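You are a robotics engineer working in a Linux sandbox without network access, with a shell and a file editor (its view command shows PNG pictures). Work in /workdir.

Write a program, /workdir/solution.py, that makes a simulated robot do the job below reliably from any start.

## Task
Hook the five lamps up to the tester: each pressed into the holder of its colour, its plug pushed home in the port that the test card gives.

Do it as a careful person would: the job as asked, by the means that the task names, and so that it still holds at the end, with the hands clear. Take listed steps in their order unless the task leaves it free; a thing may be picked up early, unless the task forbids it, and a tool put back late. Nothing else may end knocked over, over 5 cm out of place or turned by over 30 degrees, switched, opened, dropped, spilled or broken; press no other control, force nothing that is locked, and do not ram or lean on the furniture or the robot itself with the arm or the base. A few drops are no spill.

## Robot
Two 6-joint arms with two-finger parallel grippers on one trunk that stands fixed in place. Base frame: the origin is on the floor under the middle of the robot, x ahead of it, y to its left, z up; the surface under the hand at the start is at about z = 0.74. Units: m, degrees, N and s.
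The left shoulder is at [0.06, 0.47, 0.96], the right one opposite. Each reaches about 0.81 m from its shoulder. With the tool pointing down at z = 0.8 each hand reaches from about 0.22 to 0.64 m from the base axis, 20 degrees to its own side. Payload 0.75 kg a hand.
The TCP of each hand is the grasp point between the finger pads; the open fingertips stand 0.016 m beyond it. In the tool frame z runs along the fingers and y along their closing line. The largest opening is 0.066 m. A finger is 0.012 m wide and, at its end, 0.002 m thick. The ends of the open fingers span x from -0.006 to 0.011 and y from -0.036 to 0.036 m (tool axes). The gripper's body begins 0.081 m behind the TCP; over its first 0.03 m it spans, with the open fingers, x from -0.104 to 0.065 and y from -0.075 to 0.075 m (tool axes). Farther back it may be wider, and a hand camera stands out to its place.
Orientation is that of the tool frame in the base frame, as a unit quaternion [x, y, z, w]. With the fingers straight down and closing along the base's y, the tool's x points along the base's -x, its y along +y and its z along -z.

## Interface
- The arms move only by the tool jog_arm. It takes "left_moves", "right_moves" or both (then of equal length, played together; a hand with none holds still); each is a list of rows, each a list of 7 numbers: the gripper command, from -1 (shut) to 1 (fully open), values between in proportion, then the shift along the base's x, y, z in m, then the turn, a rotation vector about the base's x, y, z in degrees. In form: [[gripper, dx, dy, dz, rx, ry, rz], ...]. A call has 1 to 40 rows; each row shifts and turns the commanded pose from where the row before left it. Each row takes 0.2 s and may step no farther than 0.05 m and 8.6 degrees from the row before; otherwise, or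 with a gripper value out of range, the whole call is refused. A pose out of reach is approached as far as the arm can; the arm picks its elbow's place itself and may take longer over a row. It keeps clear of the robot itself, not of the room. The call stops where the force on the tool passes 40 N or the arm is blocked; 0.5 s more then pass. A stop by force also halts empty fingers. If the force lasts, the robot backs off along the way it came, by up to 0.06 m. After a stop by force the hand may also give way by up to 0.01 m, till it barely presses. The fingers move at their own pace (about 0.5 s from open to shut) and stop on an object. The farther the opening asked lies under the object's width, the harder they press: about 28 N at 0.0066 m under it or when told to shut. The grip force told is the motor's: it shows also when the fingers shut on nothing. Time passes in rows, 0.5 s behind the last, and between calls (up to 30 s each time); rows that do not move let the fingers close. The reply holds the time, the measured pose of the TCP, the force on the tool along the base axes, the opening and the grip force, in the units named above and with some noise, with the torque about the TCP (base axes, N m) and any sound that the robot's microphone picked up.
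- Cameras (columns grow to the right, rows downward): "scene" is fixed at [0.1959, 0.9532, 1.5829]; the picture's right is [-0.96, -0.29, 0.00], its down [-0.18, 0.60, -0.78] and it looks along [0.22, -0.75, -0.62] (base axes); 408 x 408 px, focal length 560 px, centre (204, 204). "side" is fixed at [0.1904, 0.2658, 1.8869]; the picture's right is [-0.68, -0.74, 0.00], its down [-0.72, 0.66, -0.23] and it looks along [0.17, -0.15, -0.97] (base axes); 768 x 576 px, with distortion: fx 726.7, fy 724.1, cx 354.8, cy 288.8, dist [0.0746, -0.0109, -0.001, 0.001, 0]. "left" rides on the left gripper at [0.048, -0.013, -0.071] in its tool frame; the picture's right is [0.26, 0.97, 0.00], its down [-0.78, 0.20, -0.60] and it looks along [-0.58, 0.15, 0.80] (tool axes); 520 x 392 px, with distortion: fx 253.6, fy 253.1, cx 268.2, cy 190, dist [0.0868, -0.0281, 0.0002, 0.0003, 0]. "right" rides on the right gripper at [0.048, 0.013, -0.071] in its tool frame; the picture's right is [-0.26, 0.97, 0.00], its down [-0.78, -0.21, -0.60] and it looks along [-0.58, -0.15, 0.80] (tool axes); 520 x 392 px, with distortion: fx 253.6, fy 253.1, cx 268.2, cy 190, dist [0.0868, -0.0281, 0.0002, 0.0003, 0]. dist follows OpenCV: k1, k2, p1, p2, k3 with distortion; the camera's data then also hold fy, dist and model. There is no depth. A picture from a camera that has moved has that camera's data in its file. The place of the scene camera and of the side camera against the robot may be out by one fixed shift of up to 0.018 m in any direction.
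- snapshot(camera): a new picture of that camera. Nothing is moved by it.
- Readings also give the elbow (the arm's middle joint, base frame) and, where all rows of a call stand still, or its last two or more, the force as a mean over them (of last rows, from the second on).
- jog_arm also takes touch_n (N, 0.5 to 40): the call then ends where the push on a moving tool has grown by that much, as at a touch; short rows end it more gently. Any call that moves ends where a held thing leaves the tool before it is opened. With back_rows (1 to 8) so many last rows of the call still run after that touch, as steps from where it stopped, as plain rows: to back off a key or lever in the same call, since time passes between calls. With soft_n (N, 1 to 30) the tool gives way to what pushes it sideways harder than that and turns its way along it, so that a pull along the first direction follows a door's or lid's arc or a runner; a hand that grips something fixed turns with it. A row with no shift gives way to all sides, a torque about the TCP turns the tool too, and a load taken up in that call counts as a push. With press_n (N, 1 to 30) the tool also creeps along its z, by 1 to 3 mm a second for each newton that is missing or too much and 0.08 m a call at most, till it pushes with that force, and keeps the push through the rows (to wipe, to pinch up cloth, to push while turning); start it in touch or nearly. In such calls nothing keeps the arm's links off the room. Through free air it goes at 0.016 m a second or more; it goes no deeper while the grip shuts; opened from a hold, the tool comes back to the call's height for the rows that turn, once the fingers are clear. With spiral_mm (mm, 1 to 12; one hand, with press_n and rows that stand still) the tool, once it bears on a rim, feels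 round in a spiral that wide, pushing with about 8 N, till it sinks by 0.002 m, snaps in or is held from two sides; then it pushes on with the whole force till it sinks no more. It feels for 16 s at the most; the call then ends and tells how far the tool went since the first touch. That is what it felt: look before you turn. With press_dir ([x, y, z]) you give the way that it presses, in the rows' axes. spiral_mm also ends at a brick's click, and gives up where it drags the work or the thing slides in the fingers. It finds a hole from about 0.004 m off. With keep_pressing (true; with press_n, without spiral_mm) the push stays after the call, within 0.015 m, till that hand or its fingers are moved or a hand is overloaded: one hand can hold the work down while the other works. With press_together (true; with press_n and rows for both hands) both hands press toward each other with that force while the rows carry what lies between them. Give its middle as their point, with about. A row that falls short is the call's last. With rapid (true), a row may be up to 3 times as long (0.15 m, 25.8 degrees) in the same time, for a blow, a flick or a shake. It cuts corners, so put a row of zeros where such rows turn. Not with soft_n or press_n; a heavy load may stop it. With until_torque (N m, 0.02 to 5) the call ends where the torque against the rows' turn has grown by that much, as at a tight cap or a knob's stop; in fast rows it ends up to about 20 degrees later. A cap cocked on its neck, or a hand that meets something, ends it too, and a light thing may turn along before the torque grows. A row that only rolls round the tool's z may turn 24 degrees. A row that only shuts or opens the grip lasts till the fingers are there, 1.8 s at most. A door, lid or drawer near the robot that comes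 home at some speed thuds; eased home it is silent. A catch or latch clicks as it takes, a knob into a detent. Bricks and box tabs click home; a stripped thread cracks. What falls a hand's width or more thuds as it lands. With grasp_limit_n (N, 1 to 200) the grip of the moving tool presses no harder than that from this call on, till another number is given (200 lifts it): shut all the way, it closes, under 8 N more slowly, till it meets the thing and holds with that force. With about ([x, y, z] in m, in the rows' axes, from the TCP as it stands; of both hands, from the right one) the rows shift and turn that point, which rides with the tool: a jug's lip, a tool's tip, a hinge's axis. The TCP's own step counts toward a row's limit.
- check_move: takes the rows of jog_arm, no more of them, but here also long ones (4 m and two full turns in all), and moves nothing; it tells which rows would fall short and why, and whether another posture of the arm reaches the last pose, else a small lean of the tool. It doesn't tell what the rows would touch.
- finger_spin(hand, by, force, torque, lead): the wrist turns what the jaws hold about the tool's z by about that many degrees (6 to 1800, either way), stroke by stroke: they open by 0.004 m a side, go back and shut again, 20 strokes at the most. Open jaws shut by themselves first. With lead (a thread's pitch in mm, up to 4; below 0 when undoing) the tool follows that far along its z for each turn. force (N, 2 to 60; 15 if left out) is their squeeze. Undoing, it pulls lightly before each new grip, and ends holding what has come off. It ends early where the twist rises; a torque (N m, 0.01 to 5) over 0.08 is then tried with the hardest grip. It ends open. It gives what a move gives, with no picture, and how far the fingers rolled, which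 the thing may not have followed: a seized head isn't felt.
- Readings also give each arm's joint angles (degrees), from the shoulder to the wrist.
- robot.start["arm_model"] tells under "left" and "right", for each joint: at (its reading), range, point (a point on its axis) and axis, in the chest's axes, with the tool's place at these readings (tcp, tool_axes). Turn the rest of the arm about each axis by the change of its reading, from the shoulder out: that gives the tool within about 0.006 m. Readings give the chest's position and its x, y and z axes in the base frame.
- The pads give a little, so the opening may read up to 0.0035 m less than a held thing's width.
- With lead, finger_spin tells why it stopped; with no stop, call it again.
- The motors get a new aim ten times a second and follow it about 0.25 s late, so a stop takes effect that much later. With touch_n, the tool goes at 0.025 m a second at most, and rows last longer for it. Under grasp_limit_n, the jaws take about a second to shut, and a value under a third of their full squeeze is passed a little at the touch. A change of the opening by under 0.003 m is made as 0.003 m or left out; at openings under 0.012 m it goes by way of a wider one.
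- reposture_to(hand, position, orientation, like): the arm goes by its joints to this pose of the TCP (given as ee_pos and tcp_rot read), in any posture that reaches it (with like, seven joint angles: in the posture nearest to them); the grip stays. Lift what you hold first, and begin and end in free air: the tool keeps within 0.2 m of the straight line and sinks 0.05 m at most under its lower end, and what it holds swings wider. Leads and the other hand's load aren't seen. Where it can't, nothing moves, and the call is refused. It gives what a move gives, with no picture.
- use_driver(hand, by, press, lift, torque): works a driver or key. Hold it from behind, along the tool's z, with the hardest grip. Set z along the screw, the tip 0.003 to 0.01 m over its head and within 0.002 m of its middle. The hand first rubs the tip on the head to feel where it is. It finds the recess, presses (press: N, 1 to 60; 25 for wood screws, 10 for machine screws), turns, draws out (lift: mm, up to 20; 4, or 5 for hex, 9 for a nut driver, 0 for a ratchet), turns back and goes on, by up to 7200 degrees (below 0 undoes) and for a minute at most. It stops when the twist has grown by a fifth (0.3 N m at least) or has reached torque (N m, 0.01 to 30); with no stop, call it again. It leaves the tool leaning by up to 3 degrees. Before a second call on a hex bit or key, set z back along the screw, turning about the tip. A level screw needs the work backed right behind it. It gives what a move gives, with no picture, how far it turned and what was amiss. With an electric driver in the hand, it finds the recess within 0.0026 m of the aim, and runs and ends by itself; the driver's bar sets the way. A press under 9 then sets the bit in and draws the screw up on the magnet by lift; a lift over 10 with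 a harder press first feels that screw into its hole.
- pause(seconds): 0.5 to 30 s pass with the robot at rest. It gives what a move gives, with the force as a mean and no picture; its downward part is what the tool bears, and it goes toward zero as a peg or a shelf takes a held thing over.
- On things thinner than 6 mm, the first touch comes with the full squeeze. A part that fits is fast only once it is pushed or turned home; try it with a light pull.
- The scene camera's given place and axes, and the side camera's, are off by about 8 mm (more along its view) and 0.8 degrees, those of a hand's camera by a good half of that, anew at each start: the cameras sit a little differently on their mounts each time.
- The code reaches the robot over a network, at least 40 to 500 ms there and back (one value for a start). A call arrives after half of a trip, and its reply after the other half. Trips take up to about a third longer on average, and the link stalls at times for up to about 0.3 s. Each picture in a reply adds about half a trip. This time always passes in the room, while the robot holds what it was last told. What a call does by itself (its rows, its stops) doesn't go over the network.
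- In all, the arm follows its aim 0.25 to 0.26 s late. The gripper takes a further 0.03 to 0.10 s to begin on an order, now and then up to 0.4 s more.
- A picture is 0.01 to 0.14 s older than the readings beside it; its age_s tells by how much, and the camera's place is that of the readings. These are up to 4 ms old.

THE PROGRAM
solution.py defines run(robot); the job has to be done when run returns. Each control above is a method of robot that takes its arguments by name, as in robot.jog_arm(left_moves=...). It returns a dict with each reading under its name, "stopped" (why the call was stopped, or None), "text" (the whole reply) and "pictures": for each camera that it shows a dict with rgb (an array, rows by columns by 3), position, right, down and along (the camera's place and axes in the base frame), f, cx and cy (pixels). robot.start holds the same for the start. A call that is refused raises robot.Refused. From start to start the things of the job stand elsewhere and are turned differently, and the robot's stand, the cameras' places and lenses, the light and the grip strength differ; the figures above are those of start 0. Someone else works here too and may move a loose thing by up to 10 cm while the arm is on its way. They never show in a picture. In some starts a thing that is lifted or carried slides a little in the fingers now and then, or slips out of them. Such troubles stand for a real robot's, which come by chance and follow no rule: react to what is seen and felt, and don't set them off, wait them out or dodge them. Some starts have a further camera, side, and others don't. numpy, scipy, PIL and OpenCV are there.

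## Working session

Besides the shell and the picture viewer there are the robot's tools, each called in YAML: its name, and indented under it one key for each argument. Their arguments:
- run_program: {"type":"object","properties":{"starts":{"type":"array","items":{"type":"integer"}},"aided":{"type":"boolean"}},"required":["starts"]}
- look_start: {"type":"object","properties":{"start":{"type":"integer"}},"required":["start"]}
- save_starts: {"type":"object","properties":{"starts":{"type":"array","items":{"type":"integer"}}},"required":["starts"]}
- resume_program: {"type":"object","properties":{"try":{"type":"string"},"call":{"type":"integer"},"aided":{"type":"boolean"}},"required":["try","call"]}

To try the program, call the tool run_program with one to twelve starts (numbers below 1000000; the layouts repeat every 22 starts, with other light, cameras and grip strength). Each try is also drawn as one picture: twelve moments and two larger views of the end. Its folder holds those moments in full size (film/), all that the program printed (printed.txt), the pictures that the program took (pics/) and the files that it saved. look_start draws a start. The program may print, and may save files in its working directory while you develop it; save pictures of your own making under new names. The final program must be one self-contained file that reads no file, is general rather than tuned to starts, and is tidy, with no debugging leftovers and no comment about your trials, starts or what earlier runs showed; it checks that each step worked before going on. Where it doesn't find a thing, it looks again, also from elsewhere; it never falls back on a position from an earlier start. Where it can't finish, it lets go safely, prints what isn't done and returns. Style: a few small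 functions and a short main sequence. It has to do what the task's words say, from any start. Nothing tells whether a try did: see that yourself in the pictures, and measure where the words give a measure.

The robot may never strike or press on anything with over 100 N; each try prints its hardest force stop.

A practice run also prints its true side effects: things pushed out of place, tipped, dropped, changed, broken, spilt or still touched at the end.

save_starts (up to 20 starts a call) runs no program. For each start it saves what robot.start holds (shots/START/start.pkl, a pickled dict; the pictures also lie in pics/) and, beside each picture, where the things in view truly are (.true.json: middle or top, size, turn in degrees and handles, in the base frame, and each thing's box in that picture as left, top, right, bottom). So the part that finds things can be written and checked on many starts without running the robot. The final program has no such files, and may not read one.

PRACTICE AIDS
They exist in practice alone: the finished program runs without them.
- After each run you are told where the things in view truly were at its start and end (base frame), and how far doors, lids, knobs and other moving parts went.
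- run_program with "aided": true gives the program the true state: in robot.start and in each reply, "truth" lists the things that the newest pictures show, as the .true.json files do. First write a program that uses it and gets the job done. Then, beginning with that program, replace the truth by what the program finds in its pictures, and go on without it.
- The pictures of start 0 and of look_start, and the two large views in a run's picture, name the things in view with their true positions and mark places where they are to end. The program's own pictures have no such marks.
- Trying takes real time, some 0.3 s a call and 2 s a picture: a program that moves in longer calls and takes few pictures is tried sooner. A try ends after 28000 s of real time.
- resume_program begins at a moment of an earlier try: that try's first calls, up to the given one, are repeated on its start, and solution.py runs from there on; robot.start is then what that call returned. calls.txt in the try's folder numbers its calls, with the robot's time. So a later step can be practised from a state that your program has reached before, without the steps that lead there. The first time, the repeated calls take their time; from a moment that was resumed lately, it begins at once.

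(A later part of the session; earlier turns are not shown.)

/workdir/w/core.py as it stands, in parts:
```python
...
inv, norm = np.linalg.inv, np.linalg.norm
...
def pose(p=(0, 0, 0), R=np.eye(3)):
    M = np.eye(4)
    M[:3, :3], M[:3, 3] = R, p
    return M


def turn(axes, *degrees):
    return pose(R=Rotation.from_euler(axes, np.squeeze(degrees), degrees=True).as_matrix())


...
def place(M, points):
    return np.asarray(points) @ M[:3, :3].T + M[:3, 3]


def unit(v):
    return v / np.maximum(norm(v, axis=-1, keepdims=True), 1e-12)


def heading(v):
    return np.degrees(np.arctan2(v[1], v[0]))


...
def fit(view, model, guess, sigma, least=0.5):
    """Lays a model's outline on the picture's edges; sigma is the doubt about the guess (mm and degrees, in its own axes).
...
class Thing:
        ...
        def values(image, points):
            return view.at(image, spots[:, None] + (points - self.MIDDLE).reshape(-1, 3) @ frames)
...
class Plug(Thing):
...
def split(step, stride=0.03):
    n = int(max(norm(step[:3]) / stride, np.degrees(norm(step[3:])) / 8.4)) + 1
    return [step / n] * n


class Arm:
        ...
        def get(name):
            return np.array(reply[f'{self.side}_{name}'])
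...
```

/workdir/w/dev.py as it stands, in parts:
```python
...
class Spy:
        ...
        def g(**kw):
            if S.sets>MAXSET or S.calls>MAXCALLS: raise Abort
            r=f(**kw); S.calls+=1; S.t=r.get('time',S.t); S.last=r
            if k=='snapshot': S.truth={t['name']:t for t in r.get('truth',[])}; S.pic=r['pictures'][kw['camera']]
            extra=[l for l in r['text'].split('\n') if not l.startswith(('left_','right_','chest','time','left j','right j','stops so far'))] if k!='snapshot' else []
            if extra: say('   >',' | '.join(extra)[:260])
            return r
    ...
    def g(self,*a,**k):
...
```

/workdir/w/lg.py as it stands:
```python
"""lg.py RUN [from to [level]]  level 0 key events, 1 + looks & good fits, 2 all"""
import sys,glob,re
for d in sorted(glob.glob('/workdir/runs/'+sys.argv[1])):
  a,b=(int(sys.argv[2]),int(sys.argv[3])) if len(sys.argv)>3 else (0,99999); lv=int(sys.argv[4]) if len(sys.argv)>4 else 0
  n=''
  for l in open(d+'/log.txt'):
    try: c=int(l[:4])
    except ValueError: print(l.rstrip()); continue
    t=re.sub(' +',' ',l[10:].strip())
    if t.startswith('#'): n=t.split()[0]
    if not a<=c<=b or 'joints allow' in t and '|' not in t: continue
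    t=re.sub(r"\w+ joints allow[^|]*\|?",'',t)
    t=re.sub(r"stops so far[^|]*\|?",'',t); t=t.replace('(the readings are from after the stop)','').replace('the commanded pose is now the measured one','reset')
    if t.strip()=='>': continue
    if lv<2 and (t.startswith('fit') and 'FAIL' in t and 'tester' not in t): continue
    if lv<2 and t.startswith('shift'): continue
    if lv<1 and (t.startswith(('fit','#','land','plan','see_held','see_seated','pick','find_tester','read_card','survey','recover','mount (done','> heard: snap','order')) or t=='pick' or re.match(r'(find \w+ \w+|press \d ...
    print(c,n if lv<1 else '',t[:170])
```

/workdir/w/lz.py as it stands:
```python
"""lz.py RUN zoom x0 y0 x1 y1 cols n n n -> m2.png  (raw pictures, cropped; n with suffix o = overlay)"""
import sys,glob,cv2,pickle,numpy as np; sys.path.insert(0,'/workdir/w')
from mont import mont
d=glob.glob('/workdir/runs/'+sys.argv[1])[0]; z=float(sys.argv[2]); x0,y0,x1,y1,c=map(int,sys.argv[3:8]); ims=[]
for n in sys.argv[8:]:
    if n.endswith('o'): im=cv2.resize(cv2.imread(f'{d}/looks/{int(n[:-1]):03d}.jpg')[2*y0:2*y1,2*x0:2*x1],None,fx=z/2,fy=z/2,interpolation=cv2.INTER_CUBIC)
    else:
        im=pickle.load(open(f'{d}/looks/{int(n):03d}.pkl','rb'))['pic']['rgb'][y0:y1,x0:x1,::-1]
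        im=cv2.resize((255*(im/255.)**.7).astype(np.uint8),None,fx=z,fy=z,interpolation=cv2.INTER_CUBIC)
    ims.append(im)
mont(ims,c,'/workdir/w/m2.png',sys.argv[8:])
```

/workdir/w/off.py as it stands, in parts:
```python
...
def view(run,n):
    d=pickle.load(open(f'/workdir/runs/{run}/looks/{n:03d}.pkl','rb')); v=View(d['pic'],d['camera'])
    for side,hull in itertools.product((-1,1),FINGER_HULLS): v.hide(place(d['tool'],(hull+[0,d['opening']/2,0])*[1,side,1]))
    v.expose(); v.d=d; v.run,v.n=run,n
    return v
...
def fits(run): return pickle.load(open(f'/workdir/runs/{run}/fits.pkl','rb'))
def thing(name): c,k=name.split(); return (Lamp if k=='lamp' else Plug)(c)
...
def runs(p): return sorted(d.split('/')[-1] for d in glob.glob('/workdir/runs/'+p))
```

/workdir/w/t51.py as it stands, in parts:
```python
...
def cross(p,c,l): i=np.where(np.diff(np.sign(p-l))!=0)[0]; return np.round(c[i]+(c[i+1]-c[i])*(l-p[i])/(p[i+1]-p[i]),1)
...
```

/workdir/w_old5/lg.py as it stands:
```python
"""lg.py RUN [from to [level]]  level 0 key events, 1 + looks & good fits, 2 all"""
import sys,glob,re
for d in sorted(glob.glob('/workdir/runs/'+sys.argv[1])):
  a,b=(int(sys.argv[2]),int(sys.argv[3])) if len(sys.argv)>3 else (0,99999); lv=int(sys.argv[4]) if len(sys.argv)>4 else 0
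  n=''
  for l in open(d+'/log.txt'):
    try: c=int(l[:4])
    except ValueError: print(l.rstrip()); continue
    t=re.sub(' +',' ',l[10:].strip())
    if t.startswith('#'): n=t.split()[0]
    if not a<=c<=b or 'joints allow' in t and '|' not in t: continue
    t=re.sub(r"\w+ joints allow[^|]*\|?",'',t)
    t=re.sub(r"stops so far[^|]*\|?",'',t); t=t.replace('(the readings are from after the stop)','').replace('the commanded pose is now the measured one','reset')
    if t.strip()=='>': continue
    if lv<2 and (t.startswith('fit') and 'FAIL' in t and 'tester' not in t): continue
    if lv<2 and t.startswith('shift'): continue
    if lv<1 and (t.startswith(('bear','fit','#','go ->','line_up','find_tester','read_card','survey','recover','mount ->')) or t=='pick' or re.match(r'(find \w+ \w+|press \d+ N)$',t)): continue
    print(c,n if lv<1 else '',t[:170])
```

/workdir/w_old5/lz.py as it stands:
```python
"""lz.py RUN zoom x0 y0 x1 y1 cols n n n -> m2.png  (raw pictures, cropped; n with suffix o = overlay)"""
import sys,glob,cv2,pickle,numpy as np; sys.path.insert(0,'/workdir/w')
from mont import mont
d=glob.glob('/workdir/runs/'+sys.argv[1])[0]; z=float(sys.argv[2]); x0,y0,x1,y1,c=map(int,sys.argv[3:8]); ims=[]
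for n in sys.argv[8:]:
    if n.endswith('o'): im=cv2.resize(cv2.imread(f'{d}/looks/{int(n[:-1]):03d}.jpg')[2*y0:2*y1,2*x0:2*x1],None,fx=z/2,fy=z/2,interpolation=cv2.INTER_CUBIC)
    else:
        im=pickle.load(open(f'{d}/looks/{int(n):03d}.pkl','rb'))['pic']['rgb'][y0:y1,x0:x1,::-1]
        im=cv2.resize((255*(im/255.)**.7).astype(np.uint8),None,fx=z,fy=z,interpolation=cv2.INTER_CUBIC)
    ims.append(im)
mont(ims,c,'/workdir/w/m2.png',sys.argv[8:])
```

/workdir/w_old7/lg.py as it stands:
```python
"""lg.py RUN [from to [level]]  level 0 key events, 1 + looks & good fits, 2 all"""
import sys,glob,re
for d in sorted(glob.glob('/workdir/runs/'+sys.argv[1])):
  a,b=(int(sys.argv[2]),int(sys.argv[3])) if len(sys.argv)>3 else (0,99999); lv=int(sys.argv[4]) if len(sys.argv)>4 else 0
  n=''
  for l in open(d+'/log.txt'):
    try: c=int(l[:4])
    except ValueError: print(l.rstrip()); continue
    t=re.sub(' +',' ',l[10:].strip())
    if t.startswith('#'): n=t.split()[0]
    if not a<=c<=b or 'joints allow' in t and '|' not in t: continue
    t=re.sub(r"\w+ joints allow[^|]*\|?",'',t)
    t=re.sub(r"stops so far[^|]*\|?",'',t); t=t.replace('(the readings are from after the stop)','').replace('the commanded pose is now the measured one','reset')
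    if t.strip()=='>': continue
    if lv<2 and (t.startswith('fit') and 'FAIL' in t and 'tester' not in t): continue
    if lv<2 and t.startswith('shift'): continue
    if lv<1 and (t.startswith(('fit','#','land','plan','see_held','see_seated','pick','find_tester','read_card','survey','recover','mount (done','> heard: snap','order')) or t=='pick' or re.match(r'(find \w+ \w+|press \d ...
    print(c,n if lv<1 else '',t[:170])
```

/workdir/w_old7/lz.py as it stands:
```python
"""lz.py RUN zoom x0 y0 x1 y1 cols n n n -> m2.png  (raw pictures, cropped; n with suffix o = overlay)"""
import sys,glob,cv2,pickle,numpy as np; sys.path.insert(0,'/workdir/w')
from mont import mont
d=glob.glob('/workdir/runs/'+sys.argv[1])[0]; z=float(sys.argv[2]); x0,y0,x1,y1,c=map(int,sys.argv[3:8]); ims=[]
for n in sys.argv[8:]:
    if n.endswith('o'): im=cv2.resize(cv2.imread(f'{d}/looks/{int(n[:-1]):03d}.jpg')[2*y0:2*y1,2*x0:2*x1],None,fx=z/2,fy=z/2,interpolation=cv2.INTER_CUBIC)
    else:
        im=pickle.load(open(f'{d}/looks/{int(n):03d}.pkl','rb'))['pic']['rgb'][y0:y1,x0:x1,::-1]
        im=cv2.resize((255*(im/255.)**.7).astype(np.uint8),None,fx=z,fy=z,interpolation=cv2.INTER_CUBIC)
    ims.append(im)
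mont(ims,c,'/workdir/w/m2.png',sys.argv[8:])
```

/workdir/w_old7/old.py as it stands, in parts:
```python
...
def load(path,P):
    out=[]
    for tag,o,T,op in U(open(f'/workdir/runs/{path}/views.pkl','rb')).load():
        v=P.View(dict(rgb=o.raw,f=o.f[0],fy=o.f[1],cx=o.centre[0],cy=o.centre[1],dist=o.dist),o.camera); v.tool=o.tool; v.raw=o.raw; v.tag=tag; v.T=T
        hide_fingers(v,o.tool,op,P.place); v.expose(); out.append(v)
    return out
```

View /workdir/w/m2.png

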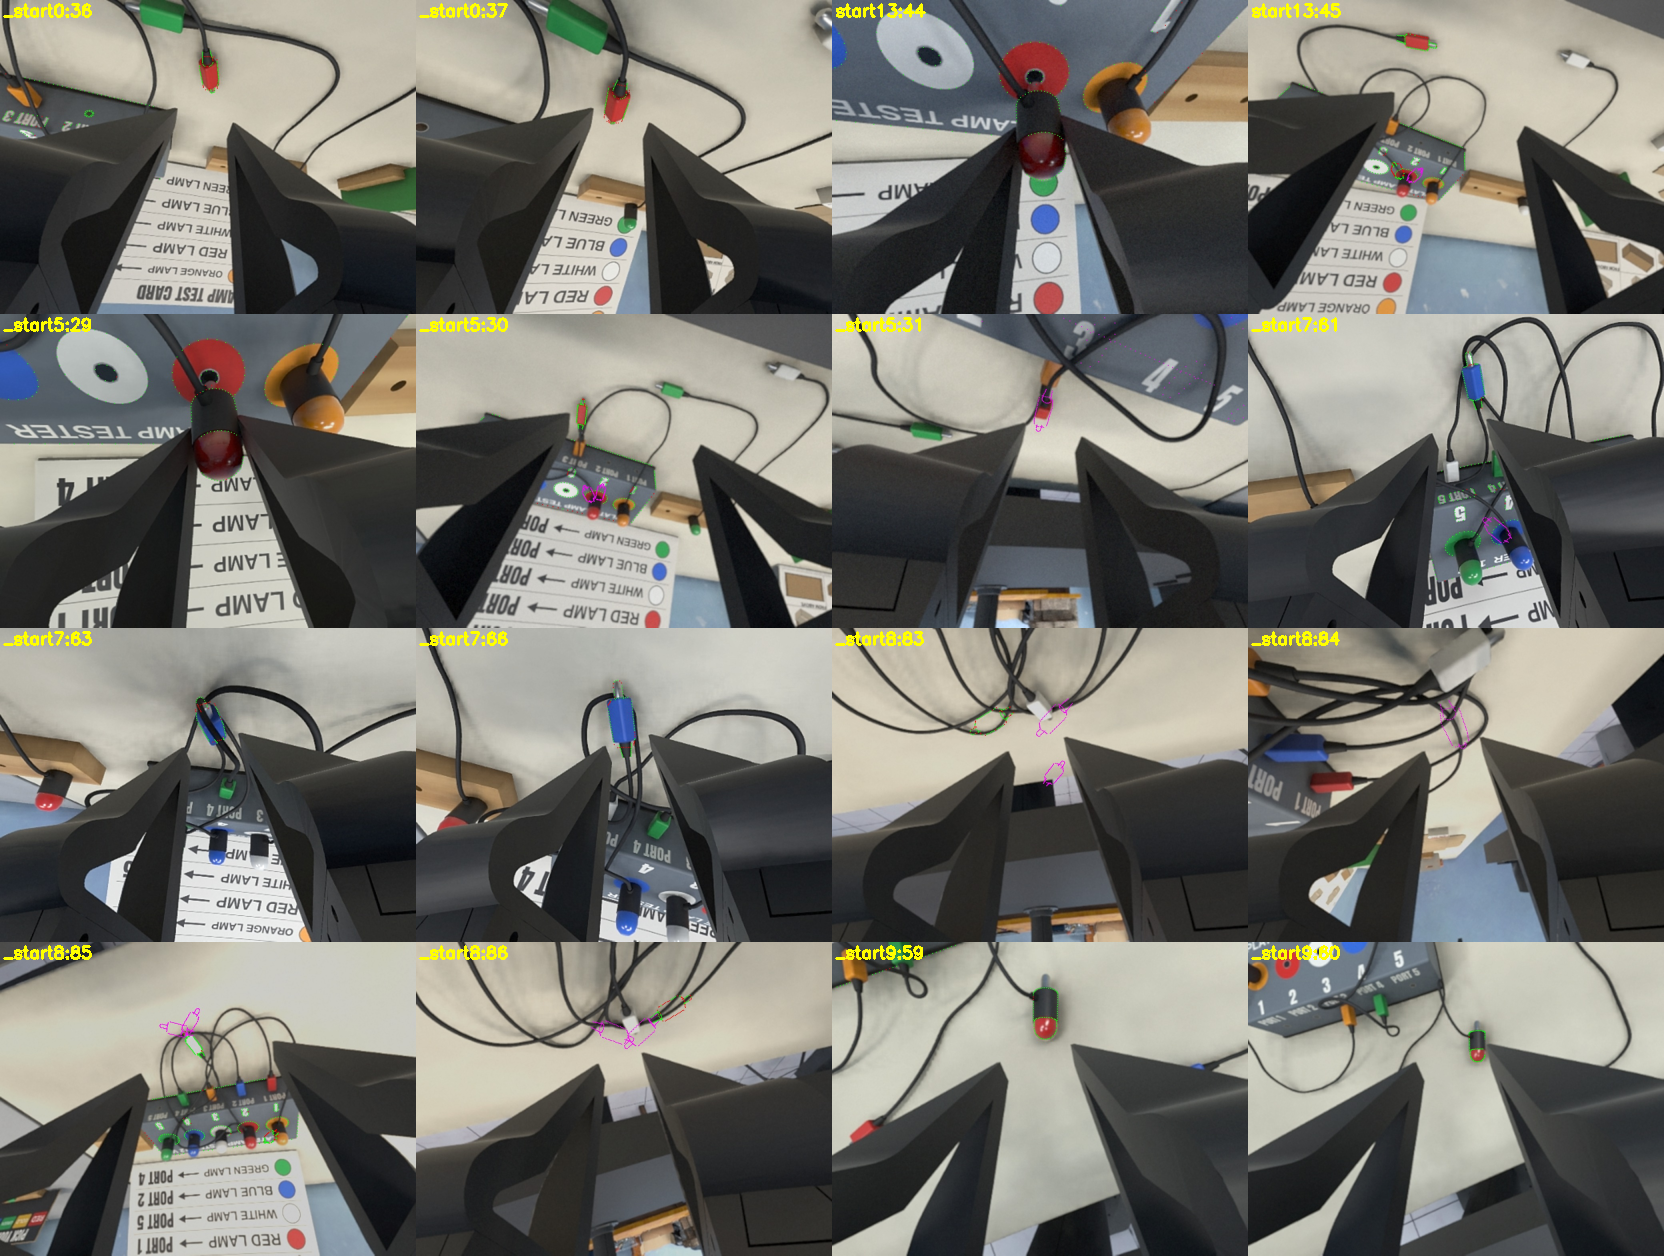

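```bash
cd /workdir/runs; for d in 034_start*; do echo -n "${d#034_}: "; awk '/laid/{l=$4} /mount =/{nm=$5" "$6; f=0} /find_tester ->/{T=$5} /find ->/{ if(nm ~ /plug/ && !f){f=1; $1=$2=$3=$4=""; gsub(/ +/," "); printf "\n   %s %s%s", substr(nm,1,3), (l==""?"-":"L" l), $0; l=""} } END{print " T" T}' $d/log.txt; done | sed 's/true //; s/0\.//g; s/, /,/g'
```

```text
start0: 
   ora - (425,40,745 h-68 e3) [424,06,746] tilt 90 rel [-109. 12. -22.]
   red L(338,66,740 (372,48,739 h87 e1) [382,033,747] tilt 90 T(521,51,794
start11: 
   gre - (248,44,737 h137 e0) [264,037,746] tilt 90
   ora L(290,-64,740 (318,-78,743 h-73 e4) [308,-071,746] tilt 90
   red L(290,-83,740 (311,-72,742 h97 e0) [307,-091,746] tilt 90
   whi L(301,-123,740 (354,38,744 h-37 e4) [33,035,746] tilt 90
   blu L(297,-153,740 (312,-161,746 h67 e-1) [304,-178,746] tilt 90 T(470,-90,799
start13: 
   ora - (342,-41,747 h-83 e1) [335,-032,746] tilt 90 rel [-107. -33. -22.]
   gre L(290,-30,740 (313,-70,744 h-119 e-1) [308,-062,749] tilt 77 rel [-128. -68. -19.]
   red L(290,40,740 (261,14,738 h96 e2) [263,009,746] tilt 90 rel [-186. -8. -22.] T(451,-17,801
start16: 
   red - (245,-18,736 h116 e3) [244,-034,746] tilt 90
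   gre L(290,-38,740 (299,-37,744 h-165 e-5) [306,-039,753] tilt 58 rel [-114. -51. -15.]
   ora L(290,32,740 (329,-38,743 h-50 e3) [314,-017,746] tilt 90
   blu L(290,-31,740 (283,-17,734 h137 e4) [284,-03,746] tilt 90
   whi - (232,235,733 h160 e3) [229,237,746] tilt 90 T(418,21,795
start17: 
   ora - (326,68,741 h-85 e-2) [325,077,746] tilt 90
   red L(308,37,740 (298,117,740 h96 e2) [299,098,746] tilt 90
   whi L(297,25,740 (304,-20,743 h-47 e-2) [298,-013,746] tilt 90
   blu L(307,-9,740 (315,46,740 h71 e4) [309,046,749] tilt 96
   gre L(307,-24,740 (292,-120,741 h-90 e4) [292,-09,746] tilt 90 T(481,40,791
start2: 
   gre - (314,-83,739 h171 e6) [334,-101,746] tilt 90
   red L(355,-144,740 (369,-189,735 h82 e0) [375,-214,746] tilt 90 rel [-175. -36. -22.]
   whi - (279,6,740 h-176 e4) [279,-001,746] tilt 90
   ora L(345,-127,740 (419,-136,739 h-60 e-1) [417,-137,746] tilt 90
   blu - (257,-286,738 h139 e7) [275,-31,746] tilt 90 T(532,-135,792
start4: 
   gre - (287,8,735 h137 e0) [292,-009,746] tilt 90
   red - (272,-141,736 h117 e3) [274,-159,746] tilt 90
   whi L(302,-175,740 (329,-133,746 h-53 e6) [318,-132,749] tilt 95
   ora L(354,-211,740 (394,-40,749 h20 e0) [38,-054,746] tilt 90
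   blu L(396,-271,740 (423,-290,746 h85 e-2) [416,-307,748] tilt 79 T(492,-147,798
start5: 
   ora - (315,-26,746 h-81 e-1) [308,-023,746] tilt 90 rel [-118. -17. -22.]
   red L(290,23,740 (317,-18,747 h-180 e-6) [313,-015,754] tilt 57 rel [-114. -9. -14.] T(431,-9,802
start6: 
   red - (333,-42,739 h115 e2) [331,-056,746] tilt 90
   ora - (383,-91,746 h-81 e1) [376,-083,746] tilt 90 rel [-125. -64. -22.]
   gre L(318,-52,740 (304,-29,742 h66 e2) [294,-045,746] tilt 90
   blu L(322,-23,740 (323,-26,741 h150 e3) [324,-036,747] tilt 85
   whi L(374,41,740 (354,-21,744 h-101 e-1) [356,-009,746] tilt 90 rel [-182. -5 -22.] T(512,-55,800
start7: 
   ora - (339,-3,742 h-89 e0) [344,02,746] tilt 90
   gre L(303,-20,740 (341,17,739 h89 e0) [345,018,746] tilt 90
   whi L(317,34,740 (306,-25,737 h-134 e-1) [313,003,746] tilt 89
   blu L(333,-1,740 (348,-57,744 h-166 e2) [369,-04,752] tilt 98 T(494,29,792
start8: 
   red - (292,-135,737 h133 e4) [286,-147,746] tilt 90
   gre L(290,-146,740 (291,-175,744 h-91 e2) [281,-167,746] tilt 90
   ora L(290,-47,740 (360,-63,747 h-30 e1) [339,-065,746] tilt 90
   blu L(290,-119,740 (280,-105,742 h62 e1) [265,-12,746] tilt 90
   whi L(290,-95,740 (319,-97,745 h-161 e-1) [316,-101,755] tilt 70 T(478,-103,804
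start9: 
   gre - (360,138,745 h118 e0) [347,132,746] tilt 89 rel [-229. 136. -22.]
   ora - (378,21,742 h-116 e-2) [361,04,746] tilt 90 rel [-191. 54. -22.] T(537,-60,797
```

```bash
cd /workdir/w; python3 lg.py '034_start0' 126 168 1 | cut -c1-130; echo; python3 lg.py '034_start13' 196 203 1 | cut -c1-130; echo;  python3 lg.py '034_start5' 122 132 1 | cut -c1-150; python3 lz.py 034_start0 3 200 60 330 190 4 33 34 37 37o 39 40 43 46
```

```text
126  mount =========== red plug
126  find red plug
129  #31 look left [268. 73. 929.] [ 67. 19. 91. -11. 68. 70.]
129  fit tester 0.97 (527,46,796 h2 e-0) d[-7.5 7.3 1.9 -4.0 -2.5 2.8]
129  fit red plug 0.76 (381,37,743 h92 e-1) d[-4.1 -4.2 -3.4 -2.1 1.0 -4.2]
132  #32 look right [302. -7. 927.] [ 66. 33. 67. -10. 77. 68.]
132  fit tester 0.98 (522,45,784 h-1 e-4) d[-5.6 -0.5 -12.1 3.8 3.4 -2.2]
132  fit red plug 0.78 (372,48,739 h87 e1) d[0.7 -0.8 -7.1 -10.3 -1.0 3.3]
132  fit red plug 0.49 (486,68,799 h-153 e3) d[-0.8 3.1 -1.5 1.0 -2.8 3.1]
132  find -> (372,48,739 h87 e1) true [0.382, 0.033, 0.747] tilt 90
132  plan -> left cost 2.98 angle 180 rolls -180,-180 goal (-140,80,-49 h0 e0)
135  #33 look left [357. 32. 840.] [ 59. 39. 74. -9. 62. -30.]
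135  fit tester 0.91 (529,48,796 h2 e-0) d[6.8 3.6 12.9 -4.2 -3.6 2.4]
135  fit red plug 0.86 (380,36,740 h93 e-1) d[-1.6 -3.5 -6.1 -6.2 1.1 -3.3]
135  approach -> left cost 1.30 angle 180 rolls -180,-180 goal (-140,80,-49 h0 e0)
137  land -> off [-1.1 1.1 -0.8 -0.3 0.1 -0.0]
138  #34 look left [377. 16. 787.] [ 57. 50. 64. -6. 62. -28.]
138  fit red plug 0.86 (379,39,743 h93 e-4) d[3.4 1.0 3.8 2.2 2.9 0.6]
139  land -> off [-0.1 0.4 -1.5 0.1 0.1 -0.2]
140  pick -> opening 0.0109 off [-0.5 0.0 -1.2 0.0 0.0 0.0]
141  set_down
143  #35 look left [332. 117. 907.] [ 58. 19. 95. -13. 62. 63.]
143  fit tester 0.84 (530,46,799 h2 e-0) d[0.9 -2.3 2.2 0.2 0.1 0.1]
145  land -> off [-0.4 0.1 1.0 -1.0 -0.9 -0.3]
145  set_down -> (405,200,744 h2 e-0)
147  plan -> left cost 0.67 angle 30 rolls 0,10 goal (-56,96,-29 h0 e0)
150  #36 look left [341. 199. 838.] [ 56. 14. 125. -48. 34. 97.]
150  fit tester 0.90 (528,51,800 h3 e0) d[-2.0 5.3 1.2 0.8 -0.7 1.4]
150  fit red plug 0.70 (396,205,752 h19 e-6) d[-2.2 -1.0 5.7 1.1 5.9 -5.3]
150  approach -> left cost 0.43 angle 30 rolls 0,10 goal (-56,96,-29 h0 e0)
151  land -> off [4.3 1.5 1.1 -0.5 -0.3 0.8]
152  #37 look left [362. 194. 800.] [ 54. 25. 113. -37. 41. 99.]
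152  fit red plug 0.67 (392,201,757 h18 e-10) d[-5.8 -2.6 4.9 -5.5 3.7 -0.5]
153  land -> off [0.0 1.6 0.0 -0.1 0.2 -0.0]
154  !! SETBACK the red plug was not gripped
154  PRINT the red plug was not gripped; trying again
154  recover
156  find red plug
158  #38 look left [319. 199. 930.] [ 50. 4. 111. -8. 59. 54.]
158  fit tester 0.94 (533,46,802 h2 e0) d[5.2 -5.1 2.7 -0.6 0.4 -1.1]
158  fit red plug 0.83 (405,202,750 h19 e-4) d[-4.1 -1.3 4.4 8.0 4.1 -5.3]
158  find -> (405,202,750 h19 e-4) true [0.396, 0.205, 0.749] tilt 89
158  plan -> left cost 0.70 angle 30 rolls 0,10 goal (-56,96,-29 h0 e0)
160  #39 look left [359. 173. 859.] [ 57. 22. 104. -33. 58. 92.]
160  fit tester 0.89 (529,47,799 h2 e0) d[-4.6 0.6 -3.5 -0.1 -0.1 -0.3]
160  fit red plug 0.76 (398,201,751 h19 e-5) d[-1.7 2.7 5.0 -9.5 4.8 7.6]
160  approach -> left cost 1.05 angle 30 rolls 0,10 goal (-56,96,-29 h0 e0)
162  land -> off [-0.5 0.7 -0.2 -0.4 -0.1 0.4]
163  #40 look left [366. 197. 800.] [ 52. 22. 120. -46. 29. 112.]
163  fit red plug 0.68 (394,203,755 h18 e-10) d[-3.7 2.9 4.0 -4.5 4.5 -0.2]
164  land -> off [0.3 -0.4 -0.2 -0.1 -0.2 0.1]
165  !! SETBACK the red plug was not gripped
165  PRINT the red plug was not gripped; trying again
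165  recover
167  find red plug

196  push SNAP 9.5N 11.3 11.5 13.0 (13.0 0.6 -1.3) F [10 19]
198  mount =========== red plug
198  find red plug
201  #45 look left [223. 48. 928.] [ 74. 21. 88. -11. 70. 77.]
201  fit tester 0.93 (440,-34,796 h-13 e0) d[-5.6 -15.2 -2.6 -0.6 1.0 -3.7]
201  fit red plug 0.78 (261,14,738 h96 e2) d[-1.5 -3.8 -8.4 -8.3 -2.0 0.0]
201  fit red plug 0.47 (423,-5,801 h-162 e4) d[-0.4 6.2 0.2 1.3 -3.7 6.1]
201  find -> (261,14,738 h96 e2) true [0.263, 0.009, 0.746] tilt 90 rel [-186. -8. -22.]
201  plan -> right cost 47.10 angle 40 rolls 0,20 goal (-56,96,-29 h0 e0)
201  !! SETBACK no hand can get at the red plug
201  PRINT no hand can get at the red plug; trying again
201  recover
201  find red plug
203  #46 look left [190. 13. 929.] [ 78. 24. 82. -11. 72. 81.]
203  fit tester 0.94 (441,-35,795 h-13 e0) d[1.2 -0.9 -1.0 0.2 -0.1 0.0]
203  fit red plug 0.87 (260,14,741 h96 e2) d[-1.0 -3.5 -4.8 -7.7 -2.3 -0.1]
203  find -> (260,14,741 h96 e2) true [0.263, 0.009, 0.746] tilt 90
203  plan -> right cost 36.09 angle 35 rolls 0,20 goal (-56,96,-29 h0 e0)
203  !! SETBACK no hand can get at the red plug
203  PRINT no hand can get at the red plug; trying again
203  recover
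203  find red plug

123  mount =========== red plug
123  find red plug
126  #30 look left [221. 31. 929.] [ 74. 23. 84. -11. 72. 78.]
126  fit tester 0.86 (434,-23,807 h-8 e3) d[12.2 -11.2 10.5 -0.7 -2.0 0.4]
126  fit red plug 0.84 (317,-18,747 h-180 e-6) d[1.5 1.8 1.4 4.5 5.8 0.0]
126  find -> (317,-18,747 h-180 e-6) true [0.313, -0.015, 0.754] tilt 57 rel [-114. -9. -14.]
126  plan -> left cost 1.84 angle 20 rolls 0,0 goal (-56,96,-29 h0 e0)
127  > left hand out of reach, approached as far as the arm can: row 26 (row 26: the arm is stretched; short by 0.004 m and 4.0 degrees)
129  #31 look left [354. -7. 840.] [ 53. 56. 42. 14. 88. -129.]
129  fit tester 0.34 (434,-23,807 h-8 e3) FAIL
129  !! SETBACK the red plug is not where it was
129  PRINT the red plug is not where it was; trying again
129  recover
130  find red plug
```

View /workdir/w/m2.png

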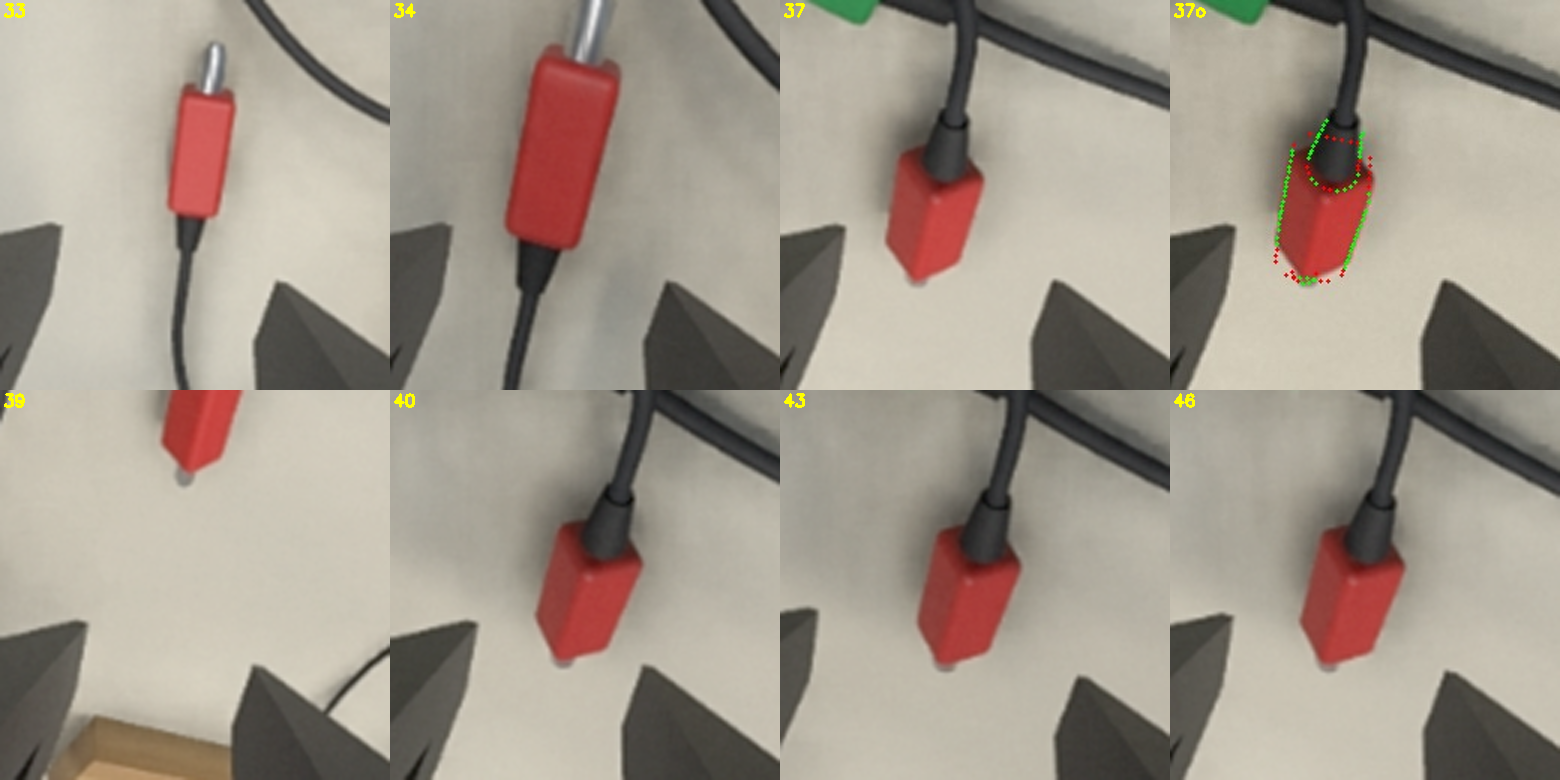

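```bash
cd /workdir/w; grep -n "" ../runs/034_start0/calls.txt | sed -n 150,158p | cut -c1-250; cat > t61.py <<'E'
from off import *
D=[]
for run in runs('034*'):
    best={}
    for n,nm,guess,sigma,M,share in fits(run):
        if nm.endswith('plug') and sigma[1]==4:
            d=pickle.load(open(f'/workdir/runs/{run}/looks/{n:03d}.pkl','rb')); c=nm.split()[0]; T=d['truth'].get(c+' lamp plug'); eye=d['camera'][:3,3]
            if T is None: continue
            miss=norm(np.cross(unit(place(guess,Plug.MIDDLE)-eye),np.array(T['centre'])-eye))
            if miss<0.035 and share>best.get((n,nm),{'share':-1})['share']:
                best[n,nm]=dict(run=run,n=n,name=nm,guess=guess,sigma=sigma,M=M,share=share,tilt=T['tilt'],z=T['centre'][2],dist=norm(guess[:3,3]-eye),true=T['centre'])
    D+=best.values()
pickle.dump(D,open('loose.pkl','wb'))
flat=[d for d in D if abs(d['tilt']-90)<3 and d['z']<.7475]
print(len(D),len(flat))
for lo,hi in((0,.14),(.14,.21),(.21,1)): print(lo,np.percentile([d['share'] for d in flat if lo<d['dist']<hi],[2,10,50,90]))
print(' '.join(f"{d['run'][9:]}:{d['n']}/{d['tilt']}/{d['z']*1000-740:.0f}/{d['dist']*100:.0f}/{d['share']:.2f}" for d in D if not any(d is f for f in flat)))
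E
python3 t61.py
```

```text
150:150 364.3 s snapshot
151:151 368.1 s jog_arm
152:152 368.2 s snapshot
153:153 370.7 s jog_arm
154:154 371.8 s jog_arm
155:155 372.8 s jog_arm
156:156 374.4 s jog_arm
157:157 376.6 s jog_arm
158:158 376.8 s snapshot
314 202
0 [0.595 0.695 0.837 0.9  ]
0.14 [0.632 0.704 0.827 0.902]
0.21 [0.451 0.737 0.859 0.932]
0:36/89/9/19/0.70 0:37/89/9/15/0.67 0:38/89/9/29/0.83 0:39/89/9/20/0.76 0:40/89/9/15/0.68 0:41/89/9/29/0.83 0:42/89/9/20/0.73 0:43/89/9/15/0.72 0:44/89/9/29/0.84 0:45/89/9/21/0.76 0:46/89/9/15/0.70 0:47/89/9/29/0.83 0:48/89/9/20/0.75 0:49/89/9/15/0.70 0:50/89/9/29/0.81 0:51/89/9/20/0.72 0:52/89/9/15/0.71 11:29/93/25/15/0.80 11:91/89/26/15/0.90 11:103/82/8/20/0.87 11:104/82/8/15/0.83 13:33/77/9/29/0.95 13:34/77/9/22/0.68 13:35/77/9/15/0.87 16:34/58/13/28/0.90 16:35/58/13/20/0.56 16:36/58/13/19/0.48 16:37/58/13/20/0.51 16:38/58/13/13/0.47 16:39/58/13/28/0.92 16:40/58/13/20/0.40 16:41/58/13/27/0.90 16:42/58/13/20/0.41 16:43/58/13/27/0.92 16:44/58/13/19/0.68 16:45/58/13/15/0.68 17:50/96/9/30/0.89 17:51/96/9/18/0.75 17:52/96/9/13/0.85 4:49/95/9/29/0.88 4:50/95/9/18/0.83 4:51/95/9/13/0.85 4:58/88/27/13/0.91 4:61/89/26/13/0.83 4:64/89/26/13/0.90 4:67/89/26/13/0.86 4:70/89/26/13/0.85 4:73/89/26/13/0.88 4:92/79/8/30/0.94 4:93/79/8/19/0.82 4:94/79/8/13/0.86 5:30/57/14/30/0.84 5:31/57/14/20/0.35 5:32/57/14/27/0.93 5:33/57/14/21/0.39 5:34/57/14/27/0.92 5:35/57/14/21/0.36 5:36/57/14/27/0.90 5:37/57/14/20/0.40 5:38/57/14/27/0.88 5:39/57/14/21/0.40 5:40/57/14/27/0.91 5:41/57/14/20/0.39 6:31/89/26/14/0.87 6:70/85/7/28/0.88 6:71/85/7/20/0.75 6:72/85/7/15/0.73 6:79/94/25/14/0.83 6:82/92/25/14/0.81 6:85/91/25/14/0.89 6:87/90/8/23/0.65 6:88/90/8/19/0.85 6:89/90/8/14/0.88 6:96/90/26/14/0.84 6:112/92/25/14/0.92 7:51/89/26/15/0.87 7:59/98/12/30/0.76 7:60/98/12/20/0.85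 7:61/98/12/19/0.84 7:62/98/12/18/0.60 7:63/98/12/12/0.68 7:64/65/16/28/0.92 7:65/65/16/20/0.90 7:66/65/16/13/0.69 7:67/65/16/29/0.92 7:68/65/16/21/0.87 7:69/65/16/13/0.72 7:70/63/15/29/0.92 7:71/63/15/21/0.86 7:72/63/15/13/0.69 7:73/64/15/29/0.91 7:74/64/15/21/0.90 7:75/64/15/13/0.72 8:78/70/15/30/0.91 8:79/70/15/21/0.63 8:80/70/15/20/0.50 8:81/70/15/21/0.65 8:82/70/15/18/0.69 8:83/70/15/20/0.32 8:84/70/15/15/0.37 8:85/70/15/30/0.86 8:86/70/15/21/0.42 8:87/70/15/27/0.86 8:88/70/15/21/0.26 8:89/70/15/28/0.89 8:90/70/15/21/0.26 8:91/70/15/28/0.86 8:92/70/15/21/0.28 8:93/70/15/28/0.84 8:94/70/15/21/0.55 8:95/70/15/19/0.49 9:48/90/26/15/0.87
```

```bash
cd /workdir/w; cat > t62.py <<'E'
from off import *
from multiprocessing import Pool
D=pickle.load(open('loose.pkl','rb'))
flat=[d for d in D if abs(d['tilt']-90)<3 and d['z']<.7475]
odd=[d for d in D if not any(d is f for f in flat) and d['z']<.76]
keep=[d for d in odd if not(d['run'].endswith('t0') and d['n']>43 or d['run'].endswith('t5') and d['n']>33 or d['run'].endswith('t8') and d['n']>87 or d['run'].endswith('t7') and d['n']>69)]+flat[::4]
H=list(itertools.product((0,-20,-40,15),(0,30,60)))
def one(d):
    v=view(d['run'],d['n']); t=thing(d['name']); g=d['guess']; mid=place(g,t.MIDDLE); out=[]
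    for pitch,roll in H:
        G=pose(mid)@turn('ZYX',heading(g[:3,0]),-pitch,roll)@pose(-t.MIDDLE)
        M,sh=fit(v,t.model,G,[4,4,5,8,6,8],0.1); out.append((M,sh))
    return out
if __name__=='__main__':
    t0=time.time()
    with Pool(2) as p: R=p.map(one,keep)
    pickle.dump((keep,R),open('multi.pkl','wb')); print(time.time()-t0,len(keep))
E
OMP_NUM_THREADS=1 python3 t62.py; cat > t63.py <<'E'
from off import *
keep,R=pickle.load(open('multi.pkl','rb'))
def att(M):
    if M is None: return 0,0,0
    r=np.degrees(np.arctan2(M[2,1],M[2,2])); return np.degrees(np.arcsin(M[2,0])),(r+45)%90-45,place(M,Plug.MIDDLE)[2]*1000-740
for d,r in zip(keep,R):
    i=int(np.argmax([x[1] for x in r])); a=att(r[i][0]); b=att(r[0][0])
    print(f"{d['run'][9:]}:{d['n']} d{d['dist']*100:.0f} T{d['tilt']-90},{d['z']*1000-740:.0f} | {r[0][1]:.2f} {b[0]:.0f},{b[1]:.0f},{b[2]:.0f} | {r[i][1]:.2f} {a[0]:.0f},{a[1]:.0f},{a[2]:.0f}")
E
python3 t63.py | column -c 200
```

```text
142.8577480316162 116bash: column: command not found
```

```bash
cd /workdir/w; python3 t63.py | paste - - | cut -c1-150
```

```text
0:36 d19 T-1,9 | 0.67 -11,-0,13 | 0.80 -5,-32,10	0:37 d15 T-1,9 | 0.71 -9,-15,15 | 0.77 -5,-38,8
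0:38 d29 T-1,9 | 0.84 -4,12,9 | 0.85 -4,-34,7	0:39 d20 T-1,9 | 0.76 -4,-15,9 | 0.83 -2,-40,4
0:40 d15 T-1,9 | 0.68 -7,16,15 | 0.76 -5,-43,8	0:41 d29 T-1,9 | 0.83 -4,11,10 | 0.86 -4,-33,8
0:42 d20 T-1,9 | 0.75 -5,-12,10 | 0.83 -4,-40,3	0:43 d15 T-1,9 | 0.72 -7,16,16 | 0.80 -7,-42,9
11:103 d20 T-8,8 | 0.87 -7,8,8 | 0.87 -7,8,8	11:104 d15 T-8,8 | 0.84 -8,7,9 | 0.85 -8,8,8
13:33 d29 T-13,9 | 0.95 -2,7,5 | 0.96 -14,-38,7	13:34 d22 T-13,9 | 0.69 -13,-0,4 | 0.71 -14,-0,4
13:35 d15 T-13,9 | 0.88 -11,2,8 | 0.88 -11,2,8	16:34 d28 T-32,13 | 0.91 -9,7,6 | 0.93 -37,10,6
16:35 d20 T-32,13 | 0.58 -19,-5,3 | 0.76 -33,1,5	16:36 d19 T-32,13 | 0.53 -1,7,3 | 0.79 -33,6,6
16:37 d20 T-32,13 | 0.55 -17,-7,3 | 0.80 -32,5,7	16:38 d13 T-32,13 | 0.79 -32,4,12 | 0.81 -32,5,12
16:39 d28 T-32,13 | 0.92 -10,6,6 | 0.94 -22,6,5	16:40 d20 T-32,13 | 0.54 -17,-5,3 | 0.73 -32,1,6
16:41 d27 T-32,13 | 0.91 -9,8,7 | 0.93 -34,10,7	16:42 d20 T-32,13 | 0.39 0,-8,4 | 0.77 -33,6,10
16:43 d27 T-32,13 | 0.91 -8,6,7 | 0.94 -36,8,6	16:44 d19 T-32,13 | 0.67 -16,5,3 | 0.79 -33,4,5
16:45 d15 T-32,13 | 0.87 -32,2,7 | 0.87 -32,2,7	17:50 d30 T6,9 | 0.93 5,-22,1 | 0.94 6,-34,-1
17:51 d18 T6,9 | 0.77 -1,-7,10 | 0.79 -0,-9,10	17:52 d13 T6,9 | 0.84 4,-5,10 | 0.85 5,-6,10
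4:49 d29 T5,9 | 0.86 8,27,3 | 0.91 7,-31,6	4:50 d18 T5,9 | 0.81 3,-5,8 | 0.86 4,1,5
4:51 d13 T5,9 | 0.84 4,-0,7 | 0.86 4,1,7	4:92 d30 T-11,8 | 0.94 -2,-3,7 | 0.96 -11,32,8
4:93 d19 T-11,8 | 0.82 -12,-3,8 | 0.87 -14,-4,10	4:94 d13 T-11,8 | 0.84 -11,-5,9 | 0.86 -11,-4,9
5:30 d30 T-33,14 | 0.89 -11,5,9 | 0.92 -40,8,11	5:31 d20 T-33,14 | 0.34 3,4,2 | 0.65 -34,28,-4
5:32 d27 T-33,14 | 0.91 -8,2,8 | 0.95 -37,2,9	5:33 d21 T-33,14 | 0.39 -6,7,4 | 0.61 -32,-3,6
6:70 d28 T-5,7 | 0.86 5,-3,1 | 0.91 -33,-4,-4	6:71 d20 T-5,7 | 0.75 -10,-2,7 | 0.75 -11,-2,7
6:72 d15 T-5,7 | 0.70 -10,-3,9 | 0.72 -5,2,5	6:87 d23 T0,8 | 0.72 1,22,6 | 0.82 -0,32,5
6:88 d19 T0,8 | 0.86 0,19,7 | 0.87 0,21,7	6:89 d14 T0,8 | 0.86 0,20,8 | 0.89 1,23,8
7:59 d30 T8,12 | 0.76 4,12,5 | 0.84 11,39,3	7:60 d20 T8,12 | 0.84 3,-25,10 | 0.88 4,31,10
7:61 d19 T8,12 | 0.83 3,20,12 | 0.85 -6,25,9	7:62 d18 T8,12 | 0.66 3,19,9 | 0.77 9,31,8
7:63 d12 T8,12 | 0.59 5,8,6 | 0.71 8,35,8	7:64 d28 T-25,16 | 0.92 -13,-19,9 | 0.93 -4,-19,11
7:65 d20 T-25,16 | 0.90 -3,11,16 | 0.94 -23,-26,15	7:66 d13 T-25,16 | 0.87 -18,-17,18 | 0.91 -25,-18,17
7:67 d29 T-25,16 | 0.91 -12,-17,8 | 0.94 -31,-12,9	7:68 d21 T-25,16 | 0.88 -1,9,15 | 0.93 -21,-24,15
7:69 d13 T-25,16 | 0.88 -14,-18,17 | 0.91 -14,-37,17	8:78 d30 T-20,15 | 0.90 -1,8,7 | 0.90 -1,8,7
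8:79 d21 T-20,15 | 0.52 1,-1,-5 | 0.69 -45,29,2	8:80 d20 T-20,15 | 0.51 -3,-5,5 | 0.85 -16,7,8
8:81 d21 T-20,15 | 0.65 8,0,-4 | 0.65 8,0,-4	8:82 d18 T-20,15 | 0.85 -20,8,12 | 0.87 -21,-8,13
8:83 d20 T-20,15 | 0.26 1,2,6 | 0.61 -44,29,-1	8:84 d15 T-20,15 | 0.48 9,-14,15 | 0.60 -38,-25,16
8:85 d30 T-20,15 | 0.86 -5,16,11 | 0.94 -30,21,15	8:86 d21 T-20,15 | 0.41 -8,2,7 | 0.65 -52,-43,2
8:87 d27 T-20,15 | 0.85 -10,11,9 | 0.91 -21,13,11	0:8 d35 T0,6 | 0.92 5,-7,-5 | 0.93 5,-44,-2
0:9 d35 T0,6 | 0.87 3,11,1 | 0.93 -11,-37,-0	0:20 d14 T0,6 | 0.89 2,4,10 | 0.90 2,4,10
0:34 d13 T0,7 | 0.84 -10,-3,4 | 0.90 -11,-14,4	11:7 d35 T0,6 | 0.72 1,9,4 | 0.82 6,19,7
11:22 d15 T0,6 | 0.64 -2,-3,5 | 0.64 -2,-3,5	11:48 d30 T0,6 | 0.88 -0,-10,2 | 0.89 -12,-9,3
11:64 d36 T0,6 | 0.40 -4,1,8 | 0.64 10,31,10	11:69 d26 T0,6 | 0.73 1,-1,1 | 0.78 -3,-0,5
11:74 d20 T0,6 | 0.76 19,14,-4 | 0.77 19,5,-3	11:78 d27 T0,6 | 0.76 -1,8,4 | 0.84 13,-10,-4
11:83 d20 T0,6 | 0.86 -1,-8,9 | 0.87 -1,-10,9	11:100 d19 T0,6 | 0.91 -5,-7,6 | 0.95 7,-15,6
13:9 d32 T0,6 | 0.84 5,-14,2 | 0.92 -22,-25,3	13:21 d22 T0,6 | 0.86 1,6,7 | 0.86 1,6,7
13:47 d28 T0,6 | 0.91 1,-15,3 | 0.93 -7,-38,3	16:9 d38 T0,6 | 0.83 4,11,1 | 0.83 -20,24,0
16:22 d28 T0,6 | 0.88 6,-21,-2 | 0.93 -10,-21,-3	16:61 d20 T0,6 | 0.87 3,7,7 | 0.87 3,7,7
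16:74 d14 T0,6 | 0.78 -2,-2,2 | 0.80 -2,1,1	17:5 d38 T0,6 | 0.82 7,11,4 | 0.85 -24,20,4
17:14 d27 T0,6 | 0.95 -3,5,2 | 0.96 -10,12,3	17:27 d19 T0,6 | 0.81 -0,4,7 | 0.83 -0,5,8
17:40 d16 T0,6 | 0.92 -0,-4,8 | 0.92 -0,-4,8	2:6 d34 T0,6 | 0.91 8,-19,1 | 0.91 8,-19,1
2:8 d30 T0,6 | 0.88 2,6,-1 | 0.89 15,9,-4	2:32 d30 T0,6 | 0.94 5,-7,-5 | 0.94 5,-7,-5
2:50 d16 T0,6 | 0.89 -10,2,-2 | 0.92 -13,9,-5	2:64 d32 T0,6 | 0.84 10,8,-1 | 0.88 13,-32,1
2:77 d18 T0,6 | 0.82 -1,-6,6 | 0.83 -2,-5,5	4:7 d34 T0,6 | 0.86 3,5,5 | 0.88 -19,-37,2
4:22 d13 T0,6 | 0.74 -0,-2,4 | 0.77 0,0,4	4:80 d33 T0,6 | 0.80 0,4,10 | 0.83 0,-1,6
5:6 d31 T0,6 | 0.92 5,-13,0 | 0.92 5,-13,0	5:20 d15 T0,6 | 0.86 -1,8,3 | 0.86 -1,8,3
6:6 d32 T0,6 | 0.91 -1,9,3 | 0.91 -1,9,3	6:38 d28 T0,6 | 0.96 1,7,7 | 0.96 1,7,7
6:56 d20 T0,6 | 0.81 -2,-7,6 | 0.84 -2,-7,6	6:105 d14 T0,6 | 0.85 -1,6,4 | 0.86 -0,2,3
7:6 d36 T0,6 | 0.22 1,-5,5 | 0.45 -49,24,-5	7:17 d15 T0,6 | 0.90 3,6,12 | 0.90 3,6,12
7:42 d28 T-1,6 | 0.90 -4,13,-2 | 0.93 -12,16,1	8:7 d35 T0,6 | 0.84 1,-25,-0 | 0.89 5,-20,-2
8:16 d29 T0,6 | 0.87 7,-11,-1 | 0.89 -27,-13,-4	8:34 d20 T0,6 | 0.83 -3,2,5 | 0.83 -3,-1,5
8:47 d14 T0,6 | 0.85 2,-4,6 | 0.86 3,-4,6	8:61 d20 T0,6 | 0.90 0,-1,5 | 0.90 0,-1,5
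9:5 d28 T0,6 | 0.89 3,-0,2 | 0.93 -15,-15,2	9:7 d35 T0,6 | 0.87 -2,13,5 | 0.91 -2,27,6
9:23 d19 T0,6 | 0.75 -1,-7,3 | 0.76 -3,-4,3	9:36 d20 T0,6 | 0.90 -5,1,-4 | 0.90 -5,1,-4
```

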